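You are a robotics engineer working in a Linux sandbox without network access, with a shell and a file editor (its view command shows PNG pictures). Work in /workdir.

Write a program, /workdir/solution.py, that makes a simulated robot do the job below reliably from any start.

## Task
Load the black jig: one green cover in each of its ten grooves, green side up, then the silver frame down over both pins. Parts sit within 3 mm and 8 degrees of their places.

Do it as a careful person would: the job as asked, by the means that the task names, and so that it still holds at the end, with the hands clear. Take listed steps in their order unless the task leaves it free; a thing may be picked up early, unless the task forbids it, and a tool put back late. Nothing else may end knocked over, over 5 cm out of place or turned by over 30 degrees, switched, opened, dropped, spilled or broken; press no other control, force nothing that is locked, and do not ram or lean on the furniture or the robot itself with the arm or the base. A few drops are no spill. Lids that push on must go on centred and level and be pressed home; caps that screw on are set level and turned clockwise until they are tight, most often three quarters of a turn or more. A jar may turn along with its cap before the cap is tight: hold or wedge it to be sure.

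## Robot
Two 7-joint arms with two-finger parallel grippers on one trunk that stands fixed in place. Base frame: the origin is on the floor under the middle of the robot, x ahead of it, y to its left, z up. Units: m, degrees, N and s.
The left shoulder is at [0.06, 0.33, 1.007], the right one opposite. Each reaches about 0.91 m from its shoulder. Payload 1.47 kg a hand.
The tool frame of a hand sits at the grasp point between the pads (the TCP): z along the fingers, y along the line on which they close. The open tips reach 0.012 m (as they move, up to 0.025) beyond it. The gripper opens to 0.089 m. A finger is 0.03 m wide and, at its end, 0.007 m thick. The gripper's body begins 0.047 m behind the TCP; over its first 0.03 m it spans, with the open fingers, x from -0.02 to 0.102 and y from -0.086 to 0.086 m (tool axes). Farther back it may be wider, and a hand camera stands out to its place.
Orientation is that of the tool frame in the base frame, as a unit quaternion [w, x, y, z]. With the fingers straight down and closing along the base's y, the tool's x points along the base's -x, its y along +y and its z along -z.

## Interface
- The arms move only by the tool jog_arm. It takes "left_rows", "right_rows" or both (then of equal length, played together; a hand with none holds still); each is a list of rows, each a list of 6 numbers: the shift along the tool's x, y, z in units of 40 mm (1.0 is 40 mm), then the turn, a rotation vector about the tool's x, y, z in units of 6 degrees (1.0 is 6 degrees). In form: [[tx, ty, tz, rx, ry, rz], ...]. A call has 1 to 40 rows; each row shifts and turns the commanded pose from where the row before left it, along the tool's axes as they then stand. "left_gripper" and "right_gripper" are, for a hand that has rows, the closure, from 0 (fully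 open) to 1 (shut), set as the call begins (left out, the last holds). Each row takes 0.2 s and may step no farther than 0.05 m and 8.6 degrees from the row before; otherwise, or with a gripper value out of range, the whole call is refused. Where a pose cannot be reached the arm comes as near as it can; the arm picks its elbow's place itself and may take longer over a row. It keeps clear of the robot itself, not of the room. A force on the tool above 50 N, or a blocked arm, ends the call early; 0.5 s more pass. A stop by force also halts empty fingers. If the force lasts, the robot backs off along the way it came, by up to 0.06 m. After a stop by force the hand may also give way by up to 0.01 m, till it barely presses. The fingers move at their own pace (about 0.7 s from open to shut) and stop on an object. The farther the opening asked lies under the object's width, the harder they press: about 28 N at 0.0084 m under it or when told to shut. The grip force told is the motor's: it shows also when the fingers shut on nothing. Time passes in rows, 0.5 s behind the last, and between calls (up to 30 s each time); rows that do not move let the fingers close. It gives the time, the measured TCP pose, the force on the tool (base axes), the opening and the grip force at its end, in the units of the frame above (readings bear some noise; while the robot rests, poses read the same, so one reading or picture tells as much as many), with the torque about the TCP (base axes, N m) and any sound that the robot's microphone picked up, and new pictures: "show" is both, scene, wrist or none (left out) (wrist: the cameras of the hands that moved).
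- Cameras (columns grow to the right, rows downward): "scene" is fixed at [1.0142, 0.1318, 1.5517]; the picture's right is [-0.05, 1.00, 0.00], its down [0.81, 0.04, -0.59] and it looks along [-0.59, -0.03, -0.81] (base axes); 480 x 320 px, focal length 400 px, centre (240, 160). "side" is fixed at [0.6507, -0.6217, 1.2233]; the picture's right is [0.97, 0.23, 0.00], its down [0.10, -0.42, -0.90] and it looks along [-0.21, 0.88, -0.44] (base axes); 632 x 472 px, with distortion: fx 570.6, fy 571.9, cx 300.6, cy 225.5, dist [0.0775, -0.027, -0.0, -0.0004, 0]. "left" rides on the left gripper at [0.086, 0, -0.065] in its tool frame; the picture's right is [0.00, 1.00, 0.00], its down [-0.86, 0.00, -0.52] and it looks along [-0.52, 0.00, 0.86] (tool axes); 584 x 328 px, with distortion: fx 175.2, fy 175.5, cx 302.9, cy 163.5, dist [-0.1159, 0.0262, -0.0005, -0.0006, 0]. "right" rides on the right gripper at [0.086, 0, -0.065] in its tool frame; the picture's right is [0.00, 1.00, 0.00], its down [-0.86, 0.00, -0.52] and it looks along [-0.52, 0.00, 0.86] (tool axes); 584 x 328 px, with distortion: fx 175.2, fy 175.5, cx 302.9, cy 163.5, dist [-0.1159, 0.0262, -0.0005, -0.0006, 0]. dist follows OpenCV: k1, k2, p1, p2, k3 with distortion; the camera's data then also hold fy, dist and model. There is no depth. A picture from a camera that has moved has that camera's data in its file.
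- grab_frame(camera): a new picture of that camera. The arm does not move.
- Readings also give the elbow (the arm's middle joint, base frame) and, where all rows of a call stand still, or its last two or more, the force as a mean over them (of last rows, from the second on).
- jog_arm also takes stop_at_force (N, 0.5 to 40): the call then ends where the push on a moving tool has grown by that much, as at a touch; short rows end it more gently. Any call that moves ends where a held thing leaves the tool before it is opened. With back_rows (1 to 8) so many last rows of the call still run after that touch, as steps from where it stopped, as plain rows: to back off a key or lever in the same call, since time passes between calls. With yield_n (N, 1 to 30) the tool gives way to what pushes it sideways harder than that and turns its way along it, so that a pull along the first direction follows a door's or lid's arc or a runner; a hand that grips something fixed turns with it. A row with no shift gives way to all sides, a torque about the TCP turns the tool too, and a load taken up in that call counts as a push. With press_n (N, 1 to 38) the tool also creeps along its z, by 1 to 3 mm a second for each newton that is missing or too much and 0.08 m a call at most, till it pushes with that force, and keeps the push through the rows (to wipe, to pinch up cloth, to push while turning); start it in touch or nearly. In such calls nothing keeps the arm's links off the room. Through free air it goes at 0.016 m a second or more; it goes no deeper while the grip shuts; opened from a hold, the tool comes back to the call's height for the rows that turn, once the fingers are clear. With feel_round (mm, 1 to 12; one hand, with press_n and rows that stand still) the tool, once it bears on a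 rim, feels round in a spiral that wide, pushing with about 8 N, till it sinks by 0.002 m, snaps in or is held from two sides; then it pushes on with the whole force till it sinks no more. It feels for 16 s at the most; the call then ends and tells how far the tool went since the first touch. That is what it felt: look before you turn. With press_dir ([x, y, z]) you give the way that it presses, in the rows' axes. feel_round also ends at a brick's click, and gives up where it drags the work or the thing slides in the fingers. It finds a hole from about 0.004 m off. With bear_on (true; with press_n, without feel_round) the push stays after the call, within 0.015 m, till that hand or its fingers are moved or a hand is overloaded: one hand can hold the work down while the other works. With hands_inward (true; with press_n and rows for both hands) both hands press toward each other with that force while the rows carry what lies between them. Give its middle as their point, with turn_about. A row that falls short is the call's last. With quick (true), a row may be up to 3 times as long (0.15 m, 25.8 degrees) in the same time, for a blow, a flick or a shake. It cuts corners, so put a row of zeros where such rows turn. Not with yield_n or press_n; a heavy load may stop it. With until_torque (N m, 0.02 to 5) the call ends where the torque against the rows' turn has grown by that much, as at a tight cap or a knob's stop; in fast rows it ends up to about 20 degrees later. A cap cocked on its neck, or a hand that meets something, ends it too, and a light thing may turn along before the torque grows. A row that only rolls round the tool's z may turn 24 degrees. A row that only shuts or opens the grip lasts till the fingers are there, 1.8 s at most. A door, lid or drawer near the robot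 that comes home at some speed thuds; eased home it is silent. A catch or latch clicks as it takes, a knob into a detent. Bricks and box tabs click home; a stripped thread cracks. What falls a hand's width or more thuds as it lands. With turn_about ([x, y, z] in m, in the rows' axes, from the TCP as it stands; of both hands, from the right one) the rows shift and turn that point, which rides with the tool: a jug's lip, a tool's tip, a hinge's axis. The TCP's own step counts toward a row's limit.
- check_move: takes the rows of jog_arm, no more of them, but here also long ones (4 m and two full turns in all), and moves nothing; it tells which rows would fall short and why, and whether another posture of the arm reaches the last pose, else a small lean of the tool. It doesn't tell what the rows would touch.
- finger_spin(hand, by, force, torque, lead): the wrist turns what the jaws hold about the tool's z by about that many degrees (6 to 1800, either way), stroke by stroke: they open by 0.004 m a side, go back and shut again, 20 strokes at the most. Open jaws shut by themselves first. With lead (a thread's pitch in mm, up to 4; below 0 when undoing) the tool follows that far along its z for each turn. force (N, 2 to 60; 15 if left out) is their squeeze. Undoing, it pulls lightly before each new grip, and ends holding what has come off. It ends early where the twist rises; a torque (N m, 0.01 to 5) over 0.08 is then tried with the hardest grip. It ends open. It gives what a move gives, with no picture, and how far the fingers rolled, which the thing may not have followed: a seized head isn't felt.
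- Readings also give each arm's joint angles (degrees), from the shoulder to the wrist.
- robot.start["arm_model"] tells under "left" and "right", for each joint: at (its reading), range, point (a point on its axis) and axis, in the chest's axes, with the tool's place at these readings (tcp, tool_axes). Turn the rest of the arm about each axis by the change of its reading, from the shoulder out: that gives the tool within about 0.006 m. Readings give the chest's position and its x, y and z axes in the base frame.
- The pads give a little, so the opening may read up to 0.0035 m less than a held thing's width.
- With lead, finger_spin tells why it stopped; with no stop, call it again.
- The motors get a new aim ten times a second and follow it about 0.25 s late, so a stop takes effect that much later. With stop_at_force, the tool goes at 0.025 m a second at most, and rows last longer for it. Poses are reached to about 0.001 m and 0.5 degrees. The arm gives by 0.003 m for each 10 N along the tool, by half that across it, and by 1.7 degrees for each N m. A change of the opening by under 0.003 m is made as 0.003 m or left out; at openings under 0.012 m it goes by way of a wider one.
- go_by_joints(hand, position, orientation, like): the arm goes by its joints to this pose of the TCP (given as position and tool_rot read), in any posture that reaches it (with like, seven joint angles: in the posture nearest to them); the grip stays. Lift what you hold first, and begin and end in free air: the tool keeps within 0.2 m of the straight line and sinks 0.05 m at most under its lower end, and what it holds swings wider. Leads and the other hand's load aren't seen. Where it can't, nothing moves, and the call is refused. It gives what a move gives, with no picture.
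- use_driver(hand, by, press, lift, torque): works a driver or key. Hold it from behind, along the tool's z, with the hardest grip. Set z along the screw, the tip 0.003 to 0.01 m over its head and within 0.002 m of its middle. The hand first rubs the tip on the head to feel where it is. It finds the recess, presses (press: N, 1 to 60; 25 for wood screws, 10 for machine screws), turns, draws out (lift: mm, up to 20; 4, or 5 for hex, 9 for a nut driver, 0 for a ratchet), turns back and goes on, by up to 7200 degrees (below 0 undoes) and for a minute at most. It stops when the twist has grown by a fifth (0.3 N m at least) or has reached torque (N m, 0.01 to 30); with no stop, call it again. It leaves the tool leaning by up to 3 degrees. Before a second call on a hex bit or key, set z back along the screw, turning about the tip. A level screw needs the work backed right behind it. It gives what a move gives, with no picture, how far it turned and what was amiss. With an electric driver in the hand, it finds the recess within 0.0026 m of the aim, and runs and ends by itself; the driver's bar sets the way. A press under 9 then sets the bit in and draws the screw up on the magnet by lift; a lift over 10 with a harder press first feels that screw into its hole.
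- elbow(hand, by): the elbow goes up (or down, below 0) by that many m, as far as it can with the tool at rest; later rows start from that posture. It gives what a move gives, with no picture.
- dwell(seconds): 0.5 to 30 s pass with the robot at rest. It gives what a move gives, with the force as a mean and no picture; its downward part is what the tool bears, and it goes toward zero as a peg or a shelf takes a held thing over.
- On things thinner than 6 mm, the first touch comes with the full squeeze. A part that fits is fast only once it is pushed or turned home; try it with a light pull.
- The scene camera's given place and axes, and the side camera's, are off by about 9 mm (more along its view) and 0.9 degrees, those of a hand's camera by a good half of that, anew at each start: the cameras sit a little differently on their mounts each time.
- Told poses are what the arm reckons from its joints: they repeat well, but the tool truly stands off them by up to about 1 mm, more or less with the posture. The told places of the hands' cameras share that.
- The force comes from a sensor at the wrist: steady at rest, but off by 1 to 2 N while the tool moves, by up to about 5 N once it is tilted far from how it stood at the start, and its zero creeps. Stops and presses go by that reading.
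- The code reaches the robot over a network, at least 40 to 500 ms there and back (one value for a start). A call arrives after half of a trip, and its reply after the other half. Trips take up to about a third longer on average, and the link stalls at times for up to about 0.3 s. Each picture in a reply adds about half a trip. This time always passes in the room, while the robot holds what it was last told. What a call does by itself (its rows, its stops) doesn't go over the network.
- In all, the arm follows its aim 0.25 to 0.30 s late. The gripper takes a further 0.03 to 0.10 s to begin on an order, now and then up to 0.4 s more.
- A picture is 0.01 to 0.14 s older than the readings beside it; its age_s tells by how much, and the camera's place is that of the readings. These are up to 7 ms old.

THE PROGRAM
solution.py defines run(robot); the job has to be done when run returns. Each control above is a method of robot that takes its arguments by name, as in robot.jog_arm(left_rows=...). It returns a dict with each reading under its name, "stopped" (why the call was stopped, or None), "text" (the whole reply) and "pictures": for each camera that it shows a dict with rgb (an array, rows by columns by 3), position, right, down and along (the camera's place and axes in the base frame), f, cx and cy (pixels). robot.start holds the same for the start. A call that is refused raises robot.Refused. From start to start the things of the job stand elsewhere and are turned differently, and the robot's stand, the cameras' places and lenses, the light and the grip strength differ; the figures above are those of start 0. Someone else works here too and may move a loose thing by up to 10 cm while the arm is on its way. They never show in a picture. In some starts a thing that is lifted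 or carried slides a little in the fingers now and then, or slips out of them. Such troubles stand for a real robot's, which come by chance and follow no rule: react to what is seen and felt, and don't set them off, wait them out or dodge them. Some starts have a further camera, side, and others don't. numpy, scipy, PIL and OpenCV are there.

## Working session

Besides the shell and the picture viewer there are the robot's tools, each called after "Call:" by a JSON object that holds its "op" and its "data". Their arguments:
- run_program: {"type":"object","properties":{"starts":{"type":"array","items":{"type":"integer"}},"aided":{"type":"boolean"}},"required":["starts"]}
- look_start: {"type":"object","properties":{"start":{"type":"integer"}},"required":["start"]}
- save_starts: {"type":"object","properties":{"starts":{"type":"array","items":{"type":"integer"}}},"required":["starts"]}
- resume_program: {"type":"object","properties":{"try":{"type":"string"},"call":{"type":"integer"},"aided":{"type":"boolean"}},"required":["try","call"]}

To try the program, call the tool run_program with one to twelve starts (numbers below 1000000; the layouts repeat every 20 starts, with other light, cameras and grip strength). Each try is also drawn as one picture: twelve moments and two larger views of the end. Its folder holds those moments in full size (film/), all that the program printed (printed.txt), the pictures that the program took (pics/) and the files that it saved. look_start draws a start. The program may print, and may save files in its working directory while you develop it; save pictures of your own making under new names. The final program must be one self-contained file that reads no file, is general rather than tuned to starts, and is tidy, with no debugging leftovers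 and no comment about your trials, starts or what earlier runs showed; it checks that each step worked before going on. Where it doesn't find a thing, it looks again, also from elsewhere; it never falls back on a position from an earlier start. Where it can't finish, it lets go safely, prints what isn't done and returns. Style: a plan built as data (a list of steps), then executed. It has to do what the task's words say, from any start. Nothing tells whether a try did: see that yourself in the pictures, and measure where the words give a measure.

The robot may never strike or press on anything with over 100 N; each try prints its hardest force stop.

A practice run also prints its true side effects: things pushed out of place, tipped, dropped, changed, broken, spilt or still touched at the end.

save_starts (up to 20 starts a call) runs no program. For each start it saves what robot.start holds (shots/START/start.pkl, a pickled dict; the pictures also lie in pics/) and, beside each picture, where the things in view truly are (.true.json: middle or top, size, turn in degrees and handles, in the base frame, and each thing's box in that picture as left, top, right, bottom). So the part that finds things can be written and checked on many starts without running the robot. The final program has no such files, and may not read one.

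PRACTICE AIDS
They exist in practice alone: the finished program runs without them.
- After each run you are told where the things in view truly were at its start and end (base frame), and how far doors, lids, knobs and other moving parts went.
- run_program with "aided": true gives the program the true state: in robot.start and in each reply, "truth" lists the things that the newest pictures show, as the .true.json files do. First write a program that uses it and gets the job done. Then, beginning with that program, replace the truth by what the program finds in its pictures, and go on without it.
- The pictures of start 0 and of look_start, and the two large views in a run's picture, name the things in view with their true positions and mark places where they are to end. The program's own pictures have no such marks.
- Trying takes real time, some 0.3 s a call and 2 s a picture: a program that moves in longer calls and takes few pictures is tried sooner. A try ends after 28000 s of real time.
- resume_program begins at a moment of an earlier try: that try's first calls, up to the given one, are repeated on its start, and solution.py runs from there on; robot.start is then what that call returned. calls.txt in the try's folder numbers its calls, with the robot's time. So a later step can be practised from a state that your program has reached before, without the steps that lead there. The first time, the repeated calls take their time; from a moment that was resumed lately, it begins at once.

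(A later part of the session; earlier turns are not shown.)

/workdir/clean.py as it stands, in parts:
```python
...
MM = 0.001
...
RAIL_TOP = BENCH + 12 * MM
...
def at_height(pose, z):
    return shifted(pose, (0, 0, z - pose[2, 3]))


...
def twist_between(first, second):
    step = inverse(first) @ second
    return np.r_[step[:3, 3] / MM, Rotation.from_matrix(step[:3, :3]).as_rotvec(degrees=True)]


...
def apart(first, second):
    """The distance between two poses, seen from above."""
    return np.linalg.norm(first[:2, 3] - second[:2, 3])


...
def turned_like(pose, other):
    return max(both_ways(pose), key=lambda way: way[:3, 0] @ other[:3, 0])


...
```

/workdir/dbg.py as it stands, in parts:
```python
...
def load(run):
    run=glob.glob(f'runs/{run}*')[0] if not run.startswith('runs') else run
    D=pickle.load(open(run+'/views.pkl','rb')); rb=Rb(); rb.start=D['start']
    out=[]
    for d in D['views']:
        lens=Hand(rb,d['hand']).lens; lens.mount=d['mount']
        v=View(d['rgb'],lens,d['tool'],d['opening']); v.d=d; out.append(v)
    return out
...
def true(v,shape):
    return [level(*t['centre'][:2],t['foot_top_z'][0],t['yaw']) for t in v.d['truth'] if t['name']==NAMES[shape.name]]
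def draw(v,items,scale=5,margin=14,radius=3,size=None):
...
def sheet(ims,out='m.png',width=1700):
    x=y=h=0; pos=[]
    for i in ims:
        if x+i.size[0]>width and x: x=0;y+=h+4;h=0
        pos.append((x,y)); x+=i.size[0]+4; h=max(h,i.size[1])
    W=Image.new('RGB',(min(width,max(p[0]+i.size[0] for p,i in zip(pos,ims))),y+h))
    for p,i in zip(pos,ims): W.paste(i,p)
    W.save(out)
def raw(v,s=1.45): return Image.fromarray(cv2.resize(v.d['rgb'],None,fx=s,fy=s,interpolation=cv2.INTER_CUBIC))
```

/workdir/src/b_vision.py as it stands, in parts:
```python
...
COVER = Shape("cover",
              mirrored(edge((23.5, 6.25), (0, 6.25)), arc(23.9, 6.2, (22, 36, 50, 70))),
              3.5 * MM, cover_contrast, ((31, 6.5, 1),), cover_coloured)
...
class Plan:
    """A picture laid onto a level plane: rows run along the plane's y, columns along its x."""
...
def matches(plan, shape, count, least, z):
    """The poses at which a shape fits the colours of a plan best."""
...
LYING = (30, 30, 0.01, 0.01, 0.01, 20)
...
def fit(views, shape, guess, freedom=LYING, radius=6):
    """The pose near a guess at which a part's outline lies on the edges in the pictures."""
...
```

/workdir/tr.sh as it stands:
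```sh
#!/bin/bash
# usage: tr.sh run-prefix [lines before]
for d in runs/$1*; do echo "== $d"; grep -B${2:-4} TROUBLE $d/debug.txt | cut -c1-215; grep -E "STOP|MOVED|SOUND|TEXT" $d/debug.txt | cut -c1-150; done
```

Call:
{"op": "run_program", "data": {"starts": [20,23,24,25,26,27,29,30], "aided": true}}

```text
start 20: the program ran to its end; ended at 637 s after 321 calls; force stops 0; side effects: none; picture: runs/010_start20/film.png
truly, at the start (base frame, m): black grooved jig middle [0.708, 0.221, 0.777], turned -75.0 degrees; green cover middle [0.584, 0.225, 0.774], turned -4.0 degrees; green cover middle [0.579, 0.185, 0.774], turned -2.0 degrees; green cover middle [0.576, 0.145, 0.774], turned -2.0 degrees; green cover middle [0.574, 0.104, 0.774], turned -5.0 degrees; green cover middle [0.57, 0.065, 0.774], turned -7.0 degrees; green cover middle [0.568, 0.024, 0.774], turned -5.0 degrees; green cover middle [0.564, -0.016, 0.774], turned -2.0 degrees; green cover middle [0.561, -0.054, 0.774], turned -5.0 degrees; green cover middle [0.558, -0.094, 0.774], turned -6.0 degrees; green cover middle [0.556, -0.135, 0.774], turned -7.0 degrees; hold-down frame middle [0.692, -0.022, 0.764], turned 82.0 degrees; ribbed cover rest middle [0.569, 0.045, 0.766], turned -95.0 degrees
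truly, at the end (base frame, m): black grooved jig middle [0.708, 0.221, 0.777], turned -75.0 degrees; green cover middle [0.691, 0.285, 0.776], turned 15.0 degrees; green cover middle [0.695, 0.271, 0.776], turned 15.0 degrees; green cover middle [0.699, 0.257, 0.776], turned 15.0 degrees; green cover middle [0.702, 0.242, 0.776], turned 15.0 degrees; green cover middle [0.707, 0.228, 0.776], turned 15.0 degrees; green cover middle [0.71, 0.214, 0.776], turned 15.0 degrees; green cover middle [0.714, 0.2, 0.776], turned 15.0 degrees; green cover middle [0.719, 0.185, 0.776], turned 15.0 degrees; green cover middle [0.722, 0.171, 0.776], turned 14.0 degrees; green cover middle [0.725, 0.157, 0.776], turned 15.0 degrees; hold-down frame middle [0.708, 0.221, 0.782], turned 105.0 degrees
truly, parts that move: roller wheel turns from 0 (shut) to 360 (open) degrees: 0.4 at the start, 0.4 to 0.4 on the way, 0.4 at the end; press ram slides from 0 (shut) to 28 (open) mm: 0 at the start, 0 to 0 on the way, 0 at the end; press lever turns from 0 (shut) to 80 (open) degrees: -0 at the start, -0 to -0 on the way, -0 at the end; top small drawer unit drawer slides from 0 (shut) to 315 (open) mm: 0 at the start, 0 to 0 on the way, 0 at the end; clear key slides from 0 (shut) to 2 (open) mm: -0 at the start, -0 to -0 on the way, -0 at the end; plus-one key slides from 0 (shut) to 2 (open) mm: -0 at the start, -0 to -0 on the way, -0 at the end
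check all ten covers: a cover is astray
Done: ten covers are seated and the frame is down over both pins.

start 23: the program ran to its end; ended at 564 s after 311 calls; force stops 0; side effects: none; picture: runs/010_start23/film.png
truly, at the start (base frame, m): black grooved jig middle [0.75, 0.23, 0.777], turned -90.0 degrees; green cover middle [0.635, 0.32, 0.774], turned 5.0 degrees; green cover middle [0.637, 0.28, 0.774], turned 7.0 degrees; green cover middle [0.64, 0.24, 0.774], turned 7.0 degrees; green cover middle [0.644, 0.199, 0.774], turned 4.0 degrees; green cover middle [0.646, 0.159, 0.774], turned 2.0 degrees; green cover middle [0.651, 0.119, 0.774], turned 4.0 degrees; green cover middle [0.653, 0.079, 0.774], turned 7.0 degrees; green cover middle [0.656, 0.041, 0.774], turned 4.0 degrees; green cover middle [0.659, 0.0, 0.774], turned 3.0 degrees; green cover middle [0.663, -0.04, 0.774], turned 2.0 degrees; hold-down frame middle [0.766, -0.036, 0.764], turned 95.0 degrees; ribbed cover rest middle [0.649, 0.14, 0.766], turned -86.0 degrees
truly, at the end (base frame, m): black grooved jig middle [0.75, 0.23, 0.777], turned -90.0 degrees; green cover middle [0.751, 0.297, 0.776], turned -1.0 degrees; green cover middle [0.75, 0.282, 0.776], turned 0.0 degrees; green cover middle [0.75, 0.267, 0.776], turned 0.0 degrees; green cover middle [0.75, 0.252, 0.776], turned 0.0 degrees; green cover middle [0.749, 0.237, 0.776], turned -1.0 degrees; green cover middle [0.75, 0.223, 0.776], turned -1.0 degrees; green cover middle [0.75, 0.208, 0.776], turned -1.0 degrees; green cover middle [0.749, 0.193, 0.776], turned 0.0 degrees; green cover middle [0.75, 0.178, 0.776], turned 0.0 degrees; green cover middle [0.75, 0.163, 0.776],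 turned 0.0 degrees; hold-down frame middle [0.75, 0.23, 0.782], turned 90.0 degrees
truly, parts that move: press lever turns from 0 (shut) to 80 (open) degrees: -0 at the start, -0 to -0 on the way, -0 at the end; press ram slides from 0 (shut) to 28 (open) mm: 0 at the start, 0 to 0 on the way, 0 at the end; roller wheel turns from 0 (shut) to 360 (open) degrees: 0.4 at the start, 0.4 to 0.4 on the way, 0.4 at the end; plus-one key slides from 0 (shut) to 2 (open) mm: -0 at the start, -0 to -0 on the way, -0 at the end; clear key slides from 0 (shut) to 2 (open) mm: -0 at the start, -0 to -0 on the way, -0 at the end
Done: ten covers are seated and the frame is down over both pins.

start 24: the program ran to its end; ended at 476 s after 297 calls; force stops 0; side effects: none; picture: runs/010_start24/film.png
truly, at the start (base frame, m): black grooved jig middle [0.65, 0.08, 0.777], turned -90.0 degrees; green cover middle [0.559, 0.117, 0.774], turned -1.0 degrees; green cover middle [0.557, 0.077, 0.774], turned 1.0 degrees; green cover middle [0.556, 0.037, 0.774], turned 1.0 degrees; green cover middle [0.556, -0.004, 0.774], turned -1.0 degrees; green cover middle [0.555, -0.044, 0.774], turned -3.0 degrees; green cover middle [0.556, -0.085, 0.774], turned -1.0 degrees; green cover middle [0.554, -0.125, 0.774], turned 2.0 degrees; green cover middle [0.553, -0.163, 0.774], turned -1.0 degrees; green cover middle [0.553, -0.204, 0.774], turned -3.0 degrees; green cover middle [0.553, -0.245, 0.774], turned -3.0 degrees; hold-down frame middle [0.676, -0.148, 0.764], turned -115.0 degrees; ribbed cover rest middle [0.555, -0.064, 0.766], turned -91.0 degrees; hand roller middle [0.76, 0.112, 0.772], turned -90.0 degrees; roller wheel middle [0.76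, 0.05, 0.775], turned to 0.4 degrees (shut 0.0, open 360.0); plastic cover middle [0.748, 0.33, 0.776], turned -90.0 degrees
truly, at the end (base frame, m): black grooved jig middle [0.65, 0.08, 0.777], turned -90.0 degrees; green cover middle [0.65, 0.146, 0.776], turned 1.0 degrees; green cover middle [0.65, 0.132, 0.776], turned 0.0 degrees; green cover middle [0.65, 0.117, 0.776], turned 0.0 degrees; green cover middle [0.65, 0.102, 0.776], turned 0.0 degrees; green cover middle [0.65, 0.087, 0.776], turned 1.0 degrees; green cover middle [0.65, 0.073, 0.776], turned 1.0 degrees; green cover middle [0.651, 0.057, 0.776], turned 0.0 degrees; green cover middle [0.651, 0.043, 0.776], turned 0.0 degrees; green cover middle [0.651, 0.028, 0.776], turned -1.0 degrees; green cover middle [0.652, 0.013, 0.776], turned 0.0 degrees; hold-down frame middle [0.65, 0.08, 0.782], turned -90.0 degrees
truly, parts that move: roller wheel turns from 0 (shut) to 360 (open) degrees: 0.4 at the start, 0.4 to 0.4 on the way, 0.4 at the end; press lever turns from 0 (shut) to 80 (open) degrees: -0 at the start, -0 to -0 on the way, -0 at the end; press ram slides from 0 (shut) to 28 (open) mm: 0 at the start, 0 to 0 on the way, 0 at the end; clear key slides from 0 (shut) to 2 (open) mm: -0 at the start, -0 to -0 on the way, -0 at the end; plus-one key slides from 0 (shut) to 2 (open) mm: -0 at the start, -0 to -0 on the way, -0 at the end
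Done: ten covers are seated and the frame is down over both pins.

start 25: the program ran to its end; ended at 610 s after 340 calls; force stops 0; side effects: none; picture: runs/010_start25/film.png
truly, at the start (base frame, m): black grooved jig middle [0.678, 0.104, 0.777], turned -91.0 degrees; green cover middle [0.577, 0.111, 0.774], turned -1.0 degrees; green cover middle [0.575, 0.071, 0.774], turned 1.0 degrees; green cover middle [0.574, 0.031, 0.774], turned 2.0 degrees; green cover middle [0.574, -0.01, 0.774], turned -1.0 degrees; green cover middle [0.573, -0.05, 0.774], turned -3.0 degrees; green cover middle [0.573, -0.09, 0.774], turned -1.0 degrees; green cover middle [0.572, -0.13, 0.774], turned 2.0 degrees; green cover middle [0.571, -0.169, 0.774], turned -1.0 degrees; green cover middle [0.571, -0.209, 0.774], turned -3.0 degrees; green cover middle [0.571, -0.25, 0.774], turned -3.0 degrees; hold-down frame middle [0.703, -0.158, 0.764], turned 86.0 degrees; ribbed cover rest middle [0.573, -0.07, 0.766], turned -91.0 degrees; plastic cover middle [0.748, 0.28, 0.776], turned -90.0 degrees; hand roller middle [0.76, 0.062, 0.772], turned -90.0 degrees; press lever middle [0.859, -0.22, 1.078], turned to -0.0 degrees (shut 0.0, open 80.0)
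truly, at the end (base frame, m): black grooved jig middle [0.678, 0.104, 0.777], turned -91.0 degrees; green cover middle [0.679, 0.17, 0.776], turned 0.0 degrees; green cover middle [0.678, 0.156, 0.776], turned -1.0 degrees; green cover middle [0.679, 0.141, 0.776], turned -1.0 degrees; green cover middle [0.678, 0.126, 0.776], turned -1.0 degrees; green cover middle [0.679, 0.111, 0.776], turned 0.0 degrees; green cover middle [0.677, 0.096, 0.776], turned 0.0 degrees; green cover middle [0.678, 0.082, 0.776], turned -1.0 degrees; green cover middle [0.678, 0.067, 0.776], turned 0.0 degrees; green cover middle [0.678, 0.052, 0.776], turned 0.0 degrees; green cover middle [0.677, 0.037, 0.776], turned -1.0 degrees; hold-down frame middle [0.679, 0.103, 0.782], turned 90.0 degrees
truly, parts that move: press lever turns from 0 (shut) to 80 (open) degrees: -0 at the start, -0 to -0 on the way, -0 at the end; roller wheel turns from 0 (shut) to 360 (open) degrees: 0.4 at the start, 0.4 to 0.4 on the way, 0.4 at the end; press ram slides from 0 (shut) to 28 (open) mm: 0 at the start, 0 to 0 on the way, 0 at the end; plus-one key slides from 0 (shut) to 2 (open) mm: -0 at the start, -0 to -0 on the way, -0 at the end; clear key slides from 0 (shut) to 2 (open) mm: -0 at the start, -0 to -0 on the way, -0 at the end
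calibrate the right hand: the right camera's pictures of the frame do not agree
Done: ten covers are seated and the frame is down over both pins.

start 26: the program ran to its end; ended at 553 s after 302 calls; force stops 0; side effects: none; picture: runs/010_start26/film.png
truly, at the start (base frame, m): black grooved jig middle [0.75, 0.18, 0.777], turned -90.0 degrees; green cover middle [0.629, 0.281, 0.774], turned -2.0 degrees; green cover middle [0.626, 0.241, 0.774], turned 0.0 degrees; green cover middle [0.624, 0.201, 0.774], turned 0.0 degrees; green cover middle [0.623, 0.16, 0.774], turned -2.0 degrees; green cover middle [0.621, 0.12, 0.774], turned -5.0 degrees; green cover middle [0.621, 0.08, 0.774], turned -2.0 degrees; green cover middle [0.619, 0.04, 0.774], turned 0.0 degrees; green cover middle [0.618, 0.001, 0.774], turned -2.0 degrees; green cover middle [0.616, -0.039, 0.774], turned -4.0 degrees; green cover middle [0.615, -0.08, 0.774], turned -5.0 degrees; hold-down frame middle [0.745, -0.042, 0.764], turned -110.0 degrees; ribbed cover rest middle [0.621, 0.101, 0.766], turned -92.0 degrees
truly, at the end (base frame, m): black grooved jig middle [0.75, 0.18, 0.777], turned -90.0 degrees; green cover middle [0.749, 0.247, 0.776], turned 0.0 degrees; green cover middle [0.75, 0.232, 0.776], turned 0.0 degrees; green cover middle [0.75, 0.217, 0.776], turned 0.0 degrees; green cover middle [0.75, 0.202, 0.776], turned 0.0 degrees; green cover middle [0.749, 0.187, 0.776], turned -1.0 degrees; green cover middle [0.751, 0.173, 0.776], turned 0.0 degrees; green cover middle [0.749, 0.158, 0.776], turned 0.0 degrees; green cover middle [0.75, 0.143, 0.776], turned 0.0 degrees; green cover middle [0.748, 0.128, 0.776], turned 0.0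 degrees; green cover middle [0.751, 0.113, 0.776], turned 0.0 degrees; hold-down frame middle [0.75, 0.18, 0.782], turned -90.0 degrees
truly, parts that move: press lever turns from 0 (shut) to 80 (open) degrees: -0 at the start, -0 to -0 on the way, -0 at the end; roller wheel turns from 0 (shut) to 360 (open) degrees: 0.4 at the start, 0.4 to 0.4 on the way, 0.4 at the end; press ram slides from 0 (shut) to 28 (open) mm: 0 at the start, 0 to 0 on the way, 0 at the end; clear key slides from 0 (shut) to 2 (open) mm: -0 at the start, -0 to -0 on the way, -0 at the end; top small drawer unit drawer slides from 0 (shut) to 315 (open) mm: 0 at the start, 0 to 0 on the way, 0 at the end
Done: ten covers are seated and the frame is down over both pins.

start 27: the program ran to its end; ended at 675 s after 376 calls; force stops 0; side effects: none; picture: runs/010_start27/film.png
truly, at the start (base frame, m): black grooved jig middle [0.65, 0.03, 0.777], turned -90.0 degrees; green cover middle [0.524, 0.075, 0.774], turned 5.0 degrees; green cover middle [0.525, 0.035, 0.774], turned 7.0 degrees; green cover middle [0.528, -0.005, 0.774], turned 7.0 degrees; green cover middle [0.532, -0.046, 0.774], turned 4.0 degrees; green cover middle [0.534, -0.086, 0.774], turned 2.0 degrees; green cover middle [0.539, -0.126, 0.774], turned 4.0 degrees; green cover middle [0.541, -0.166, 0.774], turned 7.0 degrees; green cover middle [0.544, -0.205, 0.774], turned 4.0 degrees; green cover middle [0.547, -0.245, 0.774], turned 2.0 degrees; green cover middle [0.551, -0.286, 0.774], turned 2.0 degrees; hold-down frame middle [0.696, -0.224, 0.764], turned -80.0 degrees; ribbed cover rest middle [0.537, -0.106, 0.766], turned -86.0 degrees
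truly, at the end (base frame, m): black grooved jig middle [0.65, 0.03, 0.777], turned -90.0 degrees; green cover middle [0.65, 0.096, 0.776], turned 1.0 degrees; green cover middle [0.649, 0.082, 0.776], turned -1.0 degrees; green cover middle [0.65, 0.067, 0.776], turned 0.0 degrees; green cover middle [0.652, 0.052, 0.776], turned 0.0 degrees; green cover middle [0.65, 0.037, 0.776], turned 0.0 degrees; green cover middle [0.651, 0.023, 0.776], turned 0.0 degrees; green cover middle [0.651, 0.008, 0.776], turned 0.0 degrees; green cover middle [0.651, -0.007, 0.776], turned 0.0 degrees; green cover middle [0.651, -0.022, 0.776], turned -1.0 degrees; green cover middle [0.649, -0.036, 0.776], turned 0.0 degrees; hold-down frame middle [0.674, -0.028, 0.781], turned 66.0 degrees
truly, parts that move: roller wheel turns from 0 (shut) to 360 (open) degrees: 0.4 at the start, 0.4 to 0.4 on the way, 0.4 at the end; press ram slides from 0 (shut) to 28 (open) mm: 0 at the start, 0 to 0 on the way, 0 at the end; press lever turns from 0 (shut) to 80 (open) degrees: -0 at the start, -0 to -0 on the way, -0 at the end; clear key slides from 0 (shut) to 2 (open) mm: -0 at the start, -0 to -0 on the way, -0 at the end; plus-one key slides from 0 (shut) to 2 (open) mm: -0 at the start, -0 to -0 on the way, -0 at the end
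seat cover 3: the cover is not where it was
put the frame over the pins: the jig is not where it was
put the frame over the pins: the jig is not where it was
put the frame over the pins: a cover is astray
put the frame over the pins: the jig is not where it was
put the frame over the pins: the jig is not where it was
making room for another try: the right hand was stopped (stopped in row 5 (right hand): the held thing left the tool; the commanded pose is now the measured one)
Not done: put the frame over the pins

start 29: the program ran to its end; ended at 492 s after 307 calls; force stops 0; side effects: none; picture: runs/010_start29/film.png
truly, at the start (base frame, m): black grooved jig middle [0.627, 0.216, 0.777], turned -95.0 degrees; green cover middle [0.523, 0.394, 0.774], turned -7.0 degrees; green cover middle [0.517, 0.355, 0.774], turned -5.0 degrees; green cover middle [0.511, 0.315, 0.774], turned -5.0 degrees; green cover middle [0.507, 0.274, 0.774], turned -8.0 degrees; green cover middle [0.501, 0.235, 0.774], turned -10.0 degrees; green cover middle [0.498, 0.195, 0.774], turned -8.0 degrees; green cover middle [0.492, 0.155, 0.774], turned -5.0 degrees; green cover middle [0.487, 0.117, 0.774], turned -8.0 degrees; green cover middle [0.482, 0.077, 0.774], turned -9.0 degrees; green cover middle [0.477, 0.036, 0.774], turned -10.0 degrees; hold-down frame middle [0.643, -0.049, 0.764], turned 71.0 degrees; press lever middle [0.809, -0.02, 1.078], turned to -0.0 degrees (shut 0.0, open 80.0); ribbed cover rest middle [0.5, 0.215, 0.766], turned -98.0 degrees; press ram middle [0.82, 0.02, 0.875], slid to 0.0 (shut 0.0, open 0.028)
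truly, at the end (base frame, m): black grooved jig middle [0.627, 0.216, 0.777], turned -95.0 degrees; green cover middle [0.633, 0.282, 0.776], turned -6.0 degrees; green cover middle [0.632, 0.268, 0.776], turned -6.0 degrees; green cover middle [0.63, 0.253, 0.776], turned -6.0 degrees; green cover middle [0.629, 0.238, 0.776], turned -6.0 degrees; green cover middle [0.628, 0.224, 0.776], turned -6.0 degrees; green cover middle [0.627, 0.208, 0.776], turned -5.0 degrees; green cover middle [0.625, 0.193, 0.776], turned -5.0 degrees; green cover middle [0.623, 0.179, 0.776], turned -6.0 degrees; green cover middle [0.622, 0.164, 0.776], turned -6.0 degrees; green cover middle [0.62, 0.149, 0.776], turned -6.0 degrees; hold-down frame middle [0.627, 0.217, 0.782], turned 85.0 degrees; ribbed cover rest middle [0.5, 0.215, 0.766], turned -98.0 degrees; plastic cover middle [0.698, 0.48, 0.776], turned -90.0 degrees; plastic cover middle [0.713, 0.48, 0.776], turned -90.0 degrees; plastic cover middle [0.699, 0.644, 0.776], turned -94.0 degrees
truly, parts that move: press lever turns from 0 (shut) to 80 (open) degrees: -0 at the start, -0 to -0 on the way, -0 at the end; press ram slides from 0 (shut) to 28 (open) mm: 0 at the start, 0 to 0 on the way, 0 at the end; roller wheel turns from 0 (shut) to 360 (open) degrees: 0.4 at the start, 0.4 to 0.4 on the way, 0.4 at the end; clear key slides from 0 (shut) to 2 (open) mm: -0 at the start, -0 to -0 on the way, -0 at the end; plus-one key slides from 0 (shut) to 2 (open) mm: -0 at the start, -0 to -0 on the way, -0 at the end
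Done: ten covers are seated and the frame is down over both pins.

start 30: the program ran to its end; ended at 503 s after 310 calls; force stops 0; side effects: none; picture: runs/010_start30/film.png
truly, at the start (base frame, m): black grooved jig middle [0.65, 0.13, 0.777], turned -90.0 degrees; green cover middle [0.522, 0.238, 0.774], turned 3.0 degrees; green cover middle [0.523, 0.198, 0.774], turned 5.0 degrees; green cover middle [0.524, 0.158, 0.774], turned 5.0 degrees; green cover middle [0.527, 0.117, 0.774], turned 3.0 degrees; green cover middle [0.529, 0.077, 0.774], turned 1.0 degrees; green cover middle [0.533, 0.037, 0.774], turned 3.0 degrees; green cover middle [0.534, -0.003, 0.774], turned 6.0 degrees; green cover middle [0.536, -0.042, 0.774], turned 3.0 degrees; green cover middle [0.538, -0.082, 0.774], turned 1.0 degrees; green cover middle [0.541, -0.123, 0.774], turned 1.0 degrees; hold-down frame middle [0.675, -0.118, 0.764], turned -62.0 degrees; ribbed cover rest middle [0.531, 0.057, 0.766], turned -87.0 degrees; hand roller middle [0.76, 0.162, 0.772], turned -90.0 degrees
truly, at the end (base frame, m): black grooved jig middle [0.65, 0.13, 0.777], turned -90.0 degrees; green cover middle [0.65, 0.196, 0.776], turned 0.0 degrees; green cover middle [0.65, 0.181, 0.776], turned -1.0 degrees; green cover middle [0.65, 0.167, 0.776], turned 0.0 degrees; green cover middle [0.649, 0.152, 0.776], turned -1.0 degrees; green cover middle [0.65, 0.137, 0.776], turned 0.0 degrees; green cover middle [0.65, 0.123, 0.776], turned 0.0 degrees; green cover middle [0.65, 0.108, 0.776], turned 0.0 degrees; green cover middle [0.651, 0.093, 0.776], turned 0.0 degrees; green cover middle [0.65, 0.078, 0.776], turned 0.0 degrees; green cover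 middle [0.652, 0.063, 0.776], turned 0.0 degrees; hold-down frame middle [0.651, 0.13, 0.782], turned -90.0 degrees
truly, parts that move: press ram slides from 0 (shut) to 28 (open) mm: 0 at the start, 0 to 0 on the way, 0 at the end; press lever turns from 0 (shut) to 80 (open) degrees: -0 at the start, -0 to -0 on the way, -0 at the end; roller wheel turns from 0 (shut) to 360 (open) degrees: 0.4 at the start, 0.4 to 0.4 on the way, 0.4 at the end; clear key slides from 0 (shut) to 2 (open) mm: -0 at the start, -0 to -0 on the way, -0 at the end; plus-one key slides from 0 (shut) to 2 (open) mm: -0 at the start, -0 to -0 on the way, -0 at the end; top small drawer unit drawer slides from 0 (shut) to 315 (open) mm: 0 at the start, 0 to 0 on the way, 0 at the end
check all ten covers: a cover is astray
Done: ten covers are seated and the frame is down over both pins.
```

```bash
cd /workdir; ./tr.sh 010_start20 3; ./tr.sh 010_start25 9;  ./tr.sh 010_start30 3; for s in 23 24 26 29; do ./tr.sh 010_start$s; done
```

```text
== runs/010_start20
[556s c286]    groove 8 seated
[556s c286]    fit groove_state cover v 60 [0.6901, 0.2849, 0.773] -165.4 tilt 0.0 moved [0.11, -0.43, 0.0, 0.0, -0.0, -0.81] s0.67 v1.00 err [-0.9, -0.1, -0.0] -0.4 tilt 0
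[556s c286]    groove 9 seated
[556s c286] TROUBLE a cover is astray
[32s c8] STOP right [0.6819, -0.1909, 0.7875] tip 0.7595 [0.0, 0.4, 0.4] 0.0128 stopped in row 13 (right hand): the force on the tool changed by as mu
[89s c31] STOP left [0.5983, 0.2914, 0.7878] tip 0.7598 [0.1, 0.3, 0.3] 0.0128 stopped in row 11 (left hand): the force on the tool changed by as much
== runs/010_start25
[46s c18] look 4 right look_at [0.701, -0.156, 0.823] yaw -50 lean 14 w 0.0886 F 0.0 [32.3, 44.5, -18.6, 81.3, 0.0, 50.5, 69.1]
[46s c18]    fit search frame v 4 [0.6511, -0.1269, 0.7656] -96.3 tilt 0.0 moved [5.03, 3.91, 5.6, -0.0, -0.0, 0.23] s0.82 v0.88 err [1.1, 4.1, 5.6] -0.3 tilt 0
[50s c20] look 5 right look_at [0.676, -0.163, 0.824] yaw 20 lean 20 w 0.0886 F 0.1 [9.4, 31.0, 5.9, 106.9, -3.3, 22.5, -3.4]
[50s c20]    fit search frame v 5 [0.6467, -0.129, 0.7649] -96.5 tilt 0.0 moved [1.46, 3.44, 4.94, 0.0, -0.0, 0.06] s0.82 v0.89 err [-3.3, 2.0, 4.9] -0.5 tilt 0
[54s c22] look 6 right look_at [0.7, -0.153, 0.823] yaw 81 lean 14 w 0.0886 F 0.1 [-7.2, 46.5, 26.3, 80.5, -7.0, 51.6, -65.7]
[54s c22]    fit search frame v 6 [0.647, -0.1319, 0.7649] -96.3 tilt 0.0 moved [-3.6, 1.66, 4.86, 0.0, -0.0, 0.19] s0.78 v0.81 err [-3.0, -0.9, 4.9] -0.3 tilt 0
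[58s c24] look 7 right look_at [0.67, -0.191, 0.846] yaw 50 lean 8 w 0.0886 F 0.0 [-2.9, 33.9, 17.4, 93.9, -6.2, 47.5, -35.1]
[58s c24]    fit search frame v 7 [0.6466, -0.1301, 0.765] -96.3 tilt 0.0 moved [0.64, 1.39, 5.04, 0.0, -0.0, 0.22] s0.86 v1.00 err [-3.4, 0.9, 5.0] -0.3 tilt 0
[58s c24] CAL frame 6 [-27.5, 24.21, -1.9] [-0.33, -0.47, -0.8] misfit 55.02
[58s c24] TROUBLE the right camera's pictures of the frame do not agree
[29s c8] STOP right [0.6346, -0.2032, 0.7882] tip 0.7602 [0.6, 0.0, 0.5] 0.0136 stopped in row 10 (right hand): the force on the tool changed by as mu
[45s c17] MOVED hold-down frame [-53.0, 27.0, 0.0, -2.0]
[76s c30] STOP right [0.643, -0.2811, 0.7882] tip 0.7602 [0.8, -0.1, 0.5] 0.0136 stopped in row 11 (right hand): the force on the tool changed by as m
[124s c53] STOP left [0.6456, 0.2383, 0.7877] tip 0.7597 [-0.2, -0.3, 0.9] 0.0129 stopped in row 11 (left hand): the force on the tool changed by as m
== runs/010_start30
[435s c275]    groove 8 seated
[435s c275]    fit groove_state cover v 58 [0.6501, 0.1971, 0.773] -179.1 tilt 0.0 moved [-0.13, -0.33, 0.0, 0.0, 0.0, 1.0] s0.67 v1.00 err [0.1, 1.1, 0.0] 0.9 tilt 0
[435s c275]    groove 9 seated
[435s c275] TROUBLE a cover is astray
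[30s c8] STOP right [0.631, -0.1994, 0.7877] tip 0.7597 [-0.2, 0.0, 0.0] 0.0133 stopped in row 12 (right hand): the force on the tool changed by as mu
[76s c31] STOP left [0.599, 0.2712, 0.7876] tip 0.7596 [0.3, 0.1, 0.7] 0.0128 stopped in row 10 (left hand): the force on the tool changed by as much 
== runs/010_start23
[31s c8] STOP right [0.7101, -0.089, 0.787] tip 0.759 [0.3, 0.1, 0.3] 0.0137 stopped in row 11 (right hand): the force on the tool changed by as much 
[85s c31] STOP left [0.7039, 0.3605, 0.7879] tip 0.7599 [0.0, -0.3, -0.2] 0.0127 stopped in row 10 (left hand): the force on the tool changed by as mu
== runs/010_start24
[28s c8] STOP right [0.6066, -0.1486, 0.7875] tip 0.7595 [0.0, -0.2, 0.5] 0.0127 stopped in row 12 (right hand): the force on the tool changed by as m
[73s c31] STOP left [0.5775, 0.1842, 0.7872] tip 0.7592 [0.0, 0.2, 0.4] 0.0137 stopped in row 11 (left hand): the force on the tool changed by as much
== runs/010_start26
[30s c8] STOP right [0.7056, 0.0288, 0.788] tip 0.76 [0.0, -0.2, 0.3] 0.0137 stopped in row 10 (right hand): the force on the tool changed by as much 
[86s c31] STOP left [0.7392, 0.3245, 0.7879] tip 0.7599 [0.7, 0.0, 0.8] 0.0132 stopped in row 12 (left hand): the force on the tool changed by as much
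== runs/010_start29
[28s c8] STOP right [0.5654, -0.0355, 0.788] tip 0.76 [-0.2, -0.2, 0.4] 0.0132 stopped in row 12 (right hand): the force on the tool changed by as muc
[76s c31] STOP left [0.5598, 0.0939, 0.7876] tip 0.7596 [0.0, 0.2, 0.2] 0.0132 stopped in row 11 (left hand): the force on the tool changed by as much
```

```bash
cd /workdir; ./tr.sh 010_start27 5 | cut -c1-200
```

```text
== runs/010_start27
[154s c86]    fit jig_stays jig v 24 [0.6502, 0.0291, 0.76] 90.1 tilt 0.0 moved [-0.29, -0.3, 0.0, 0.0, 0.0, -0.22] s0.72 v0.73 err [0.2, -0.9, 0.0] 0.1 tilt 0
[163s c94] look 25 left load_next_groove [0.653, 0.08, 0.832] yaw -0 lean 12 w 0.0176 F 0.0 [11.4, 35.4, 15.2, 95.1, -21.2, 40.9, 37.6]
[163s c94]    fit groove_state cover v 25 [0.6479, 0.0812, 0.773] 179.1 tilt 0.0 moved [1.8, 0.03, 0.0, -0.0, -0.0, -1.19] s0.83 v1.00 err [-1.1, -0.8, 0.0] 0.1 tilt 0
[163s c94]    groove 8 seated
[175s c99] look 26 right pick [0.531, -0.006, 0.83] yaw 7 lean 12 w 0.0236 F 0.1 [-2.3, 30.1, 41.6, 111.9, -40.3, 40.5, 56.9]
[175s c99] TROUBLE the cover is not where it was
--
[458s c285]    fit search frame v 63 [0.6964, -0.2241, 0.7598] -80.2 tilt 0.0 moved [1.15, -0.2, -0.21, -0.0, 0.0, -0.13] s0.81 v1.00 err [0.4, -0.1, -0.2] -0.2 tilt 0
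[458s c285]    fit sight frame v 63 [0.6964, -0.2241, 0.76] -80.2 tilt 0.0 moved [-0.01, 0.02, -0.0, -0.0, 0.0, 0.0] s0.88 v1.00 err [0.4, -0.1, -0.0] -0.2 tilt 0
[478s c296] look 64 right sight_load [0.668, 0.001, 0.826] yaw 90 lean 0 w 0.056 F 23.4 [-136.6, -58.7, 150.4, 56.2, 26.7, 71.0, -72.4]
[478s c296]    fit sight_load frame v 64 [0.6677, 0.001, 0.8018] 90.1 tilt 0.6 moved [-0.2, -0.2, -0.03, -0.63, 0.5, 0.12] s0.85 v0.70 err [-0.3, 1.0, 0.8] 0.1 tilt 0
[478s c296]    fit follow_jig jig v 64 [0.6492, 0.02, 0.76] 89.7 tilt 0.0 moved [-9.79, 0.67, -0.0, -0.0, 0.0, -0.38] s0.50 v0.04 err [-0.8, -10.0, 0.0] -0.3 tilt 0
[478s c296] TROUBLE the jig is not where it was
--
[518s c312]    fit search frame v 68 [0.6975, -0.2244, 0.7599] -80.2 tilt 0.0 moved [1.3, -0.09, -0.13, 0.0, 0.0, -0.23] s0.71 v1.00 err [0.5, 0.6, -0.1] -0.2 tilt 0
[518s c312]    fit sight frame v 68 [0.6975, -0.2244, 0.76] -80.2 tilt 0.0 moved [0.01, -0.0, -0.0, 0.0, 0.0, 0.01] s0.78 v1.00 err [0.5, 0.6, -0.0] -0.2 tilt 0
[534s c318] look 69 right sight_load [0.666, 0.001, 0.827] yaw 90 lean 0 w 0.056 F 24.0 [-136.4, -57.6, 151.2, 57.9, 25.7, 69.8, -72.6]
[534s c318]    fit sight_load frame v 69 [0.6662, 0.0019, 0.8022] 90.6 tilt 0.8 moved [0.68, -0.18, -0.55, -0.65, 0.47, 0.07] s0.82 v0.70 err [0.2, -0.1, 0.2] -0.4 tilt 0
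[534s c318]    fit follow_jig jig v 69 [0.6492, 0.0245, 0.76] 89.5 tilt 0.0 moved [-5.34, 0.62, 0.0, 0.0, -0.0, -0.57] s0.00 v0.00 err [-0.8, -5.5, 0.0] -0.5 tilt 0
[534s c318] TROUBLE the jig is not where it was
--
[560s c328]    groove 7 seated
[560s c328]    fit groove_state cover v 71 [0.6487, 0.082, 0.773] 179.2 tilt 0.0 moved [0.94, -0.36, -0.0, 0.0, -0.0, -0.96] s0.75 v1.00 err [-0.3, -0.0, 0.0] 0.2 tilt 0
[560s c328]    groove 8 seated
[560s c328]    fit groove_state cover v 71 [0.6498, 0.0969, 0.773] -179.7 tilt 0.0 moved [-0.17, -0.51, 0.0, 0.0, 0.0, 0.08] s0.75 v1.00 err [-0.2, 0.9, 0.0] -0.7 tilt 0
[560s c328]    groove 9 seated
[560s c328] TROUBLE a cover is astray
--
[592s c341]    fit search frame v 74 [0.6979, -0.2248, 0.7597] -80.4 tilt 0.0 moved [0.74, 0.38, -0.29, -0.0, 0.0, -0.27] s0.82 v1.00 err [-0.1, 0.2, -0.3] -0.4 tilt 0
[592s c341]    fit sight frame v 74 [0.6979, -0.2248, 0.76] -80.4 tilt 0.0 moved [-0.01, 0.02, -0.0, 0.0, 0.0, 0.0] s0.87 v1.00 err [-0.1, 0.2, -0.0] -0.4 tilt 0
[611s c352] look 75 right sight_load [0.667, 0.001, 0.827] yaw 90 lean 0 w 0.056 F 23.7 [-136.5, -58.3, 150.8, 56.8, 26.2, 70.6, -72.0]
[611s c352]    fit sight_load frame v 75 [0.6675, 0.0014, 0.8036] 89.6 tilt 0.7 moved [0.23, -0.18, 0.51, -0.66, 0.45, -0.21] s0.78 v0.69 err [0.5, 0.4, 0.6] -0.4 tilt 0
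[611s c352]    fit follow_jig jig v 75 [0.6491, 0.0294, 0.76] 89.8 tilt 0.0 moved [-0.5, 0.64, 0.0, 0.0, -0.0, -0.31] s0.00 v0.00 err [-0.9, -0.6, -0.0] -0.2 tilt 0
[611s c352] TROUBLE the jig is not where it was
--
[653s c367]    fit search frame v 78 [0.6972, -0.2247, 0.76] -80.5 tilt 0.0 moved [0.52, 0.13, -0.01, -0.0, 0.0, -0.11] s0.85 v1.00 err [0.2, 0.3, -0.0] -0.5 tilt 0
[653s c367]    fit sight frame v 78 [0.6972, -0.2247, 0.76] -80.5 tilt 0.0 moved [-0.01, 0.0, 0.0, 0.0, 0.0, -0.0] s0.85 v1.00 err [0.2, 0.3, 0.0] -0.5 tilt 0
[668s c373] look 79 right sight_load [0.667, 0.001, 0.825] yaw 90 lean 0 w 0.056 F 23.5 [2.7, 69.5, 61.1, 54.1, -56.3, 80.9, -41.5]
[668s c373]    fit sight_load frame v 79 [0.6671, 0.0012, 0.8009] 90.4 tilt 0.7 moved [0.08, -0.19, -0.46, -0.64, 0.18, 0.24] s0.85 v0.69 err [0.1, 0.2, -0.1] -0.6 tilt 0
[668s c373]    fit follow_jig jig v 79 [0.6494, 0.0152, 0.76] 89.6 tilt 0.0 moved [-14.71, 0.34, 0.0, 0.0, -0.0, -0.53] s0.00 v0.00 err [-0.6, -14.8, 0.0] -0.4 tilt 0
[668s c373] TROUBLE the jig is not where it was
[668s c373] RECOVER
[670s c374] STOP right [0.6726, -0.0416, 0.8257] tip 0.8009 [-0.7, 0.7, 0.4] 0.0 stopped in row 5 (right hand): the held thing left the tool; the commanded pose is now the measured one
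[670s c374] TROUBLE the right hand was stopped (stopped in row 5 (right hand): the held thing left the tool; the commanded pose is now the measured one)
[28s c8] STOP right [0.6252, -0.2384, 0.788] tip 0.76 [0.1, 0.0, 0.6] 0.0128 stopped in row 11 (right hand): the force on the tool changed by as much 
[72s c31] STOP left [0.5778, 0.1326, 0.7877] tip 0.7597 [0.2, 0.5, -0.4] 0.0136 stopped in row 11 (left hand): the force on the tool changed by as muc
[490s c298] MOVED hold-down frame [0.0, -1.0, -42.0, 0.0]
[545s c320] MOVED hold-down frame [1.0, 0.0, -40.0, 0.0]
[623s c354] MOVED hold-down frame [-2.0, -1.0, -42.0, 0.0]
[670s c374] STOP right [0.6726, -0.0416, 0.8257] tip 0.8009 [-0.7, 0.7, 0.4] 0.0 stopped in row 5 (right hand): the held thing left the tool; the comm
```

View /workdir/runs/010_start27/film.png

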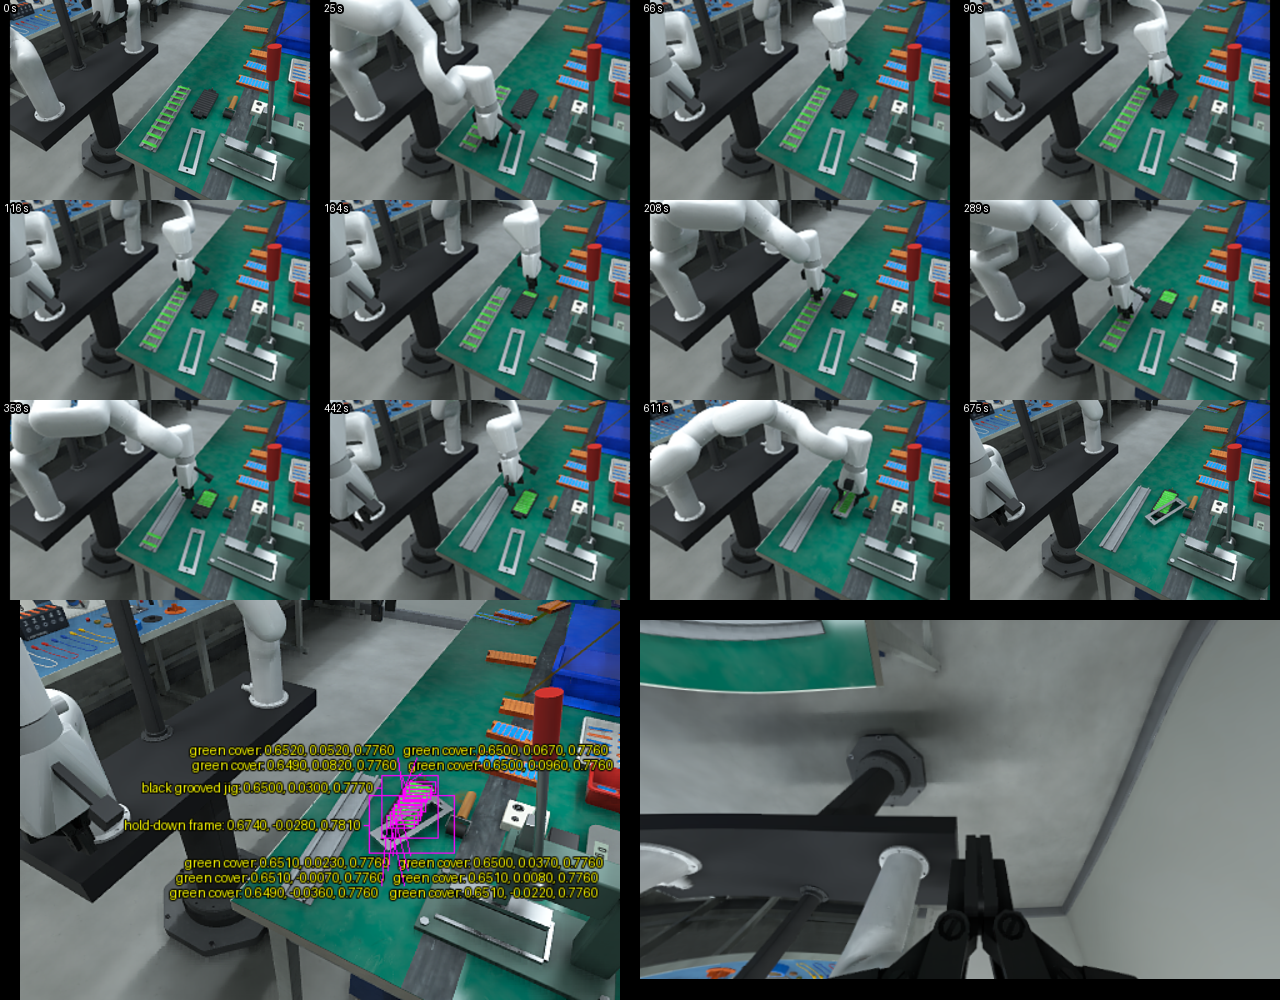

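```bash
cd /workdir; grep -h -B1 "astray" runs/010*/debug.txt | grep "fit groove" | cut -c1-200; cat > t1.py <<'EOF'
exec(open('dbg.py').read())
vs=load('010_start27'); v=vs[26]
c=min(true(v,COVER),key=lambda c:apart(c,v.tool))
plan = Plan(v, at_height(c, RAIL_TOP + COVER.height), .06,.03, 1.5 * MM)
for g in matches(plan,COVER,4,0.2,RAIL_TOP):
    f=fit([v],COVER,g,LYING,4); print(twist_between(c,turned_like(g,c)).round(1),twist_between(c,turned_like(f.pose,c)).round(1),f.support,f.shown)
ims=[raw(v),draw(v,[(COVER,c)],8,10,2)]
vs=load('010_start20'); v=vs[60]
ims.append(draw(v,[(COVER,c) for c in true(v,COVER)],5,14,2))
sheet(ims)
EOF
python t1.py
```

```text
[256s c123]    fit groove_state cover v 29 [0.6987, 0.2554, 0.773] -164.2 tilt 0.0 moved [0.04, 0.94, 0.0, -0.0, -0.0, 0.28] s0.83 v1.00 err [-0.3, -0.6, 0.0] 0.8 tilt 0
[452s c230]    fit groove_state cover v 50 [0.7173, 0.1865, 0.773] -163.0 tilt 0.0 moved [0.05, -1.87, -0.0, -0.0, 0.0, 1.5] s0.47 v1.00 err [-0.7, -1.5, 1.0] 0.0 tilt 26
[556s c286]    fit groove_state cover v 60 [0.7177, 0.1846, 0.773] -163.2 tilt 0.0 moved [0.24, -0.0, -0.0, -0.0, -0.0, 1.31] s0.25 v1.00 err [-0.3, -3.4, 1.0] -0.2 tilt 24
[560s c328]    fit groove_state cover v 71 [0.6505, -0.0373, 0.773] 179.7 tilt 0.0 moved [-0.49, 0.47, 0.0, -0.0, 0.0, -0.5] s0.17 v1.00 err [-0.5, -0.3, 0.0] -0.3 tilt 0
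[435s c275]    fit groove_state cover v 58 [0.6522, 0.0633, 0.773] -179.2 tilt 0.0 moved [-2.51, 0.31, 0.0, -0.0, -0.0, 0.88] s0.50 v1.00 err [0.2, 0.3, -0.0] 0.8 tilt 0
[-1.5  0.   0.   0.   0.   0. ] [-1.1  0.2  0.  -0.   0.  -0.6] 0.5 1.0
[-22.5  19.5   0.    0.    0.    0. ] [-22.5  19.5   0.    0.    0.    0. ] 0.0 0.0
[-22.5 -25.5   0.    0.    0.    0. ] [-22.5 -25.5   0.    0.    0.    0. ] 0.0 0.0
```

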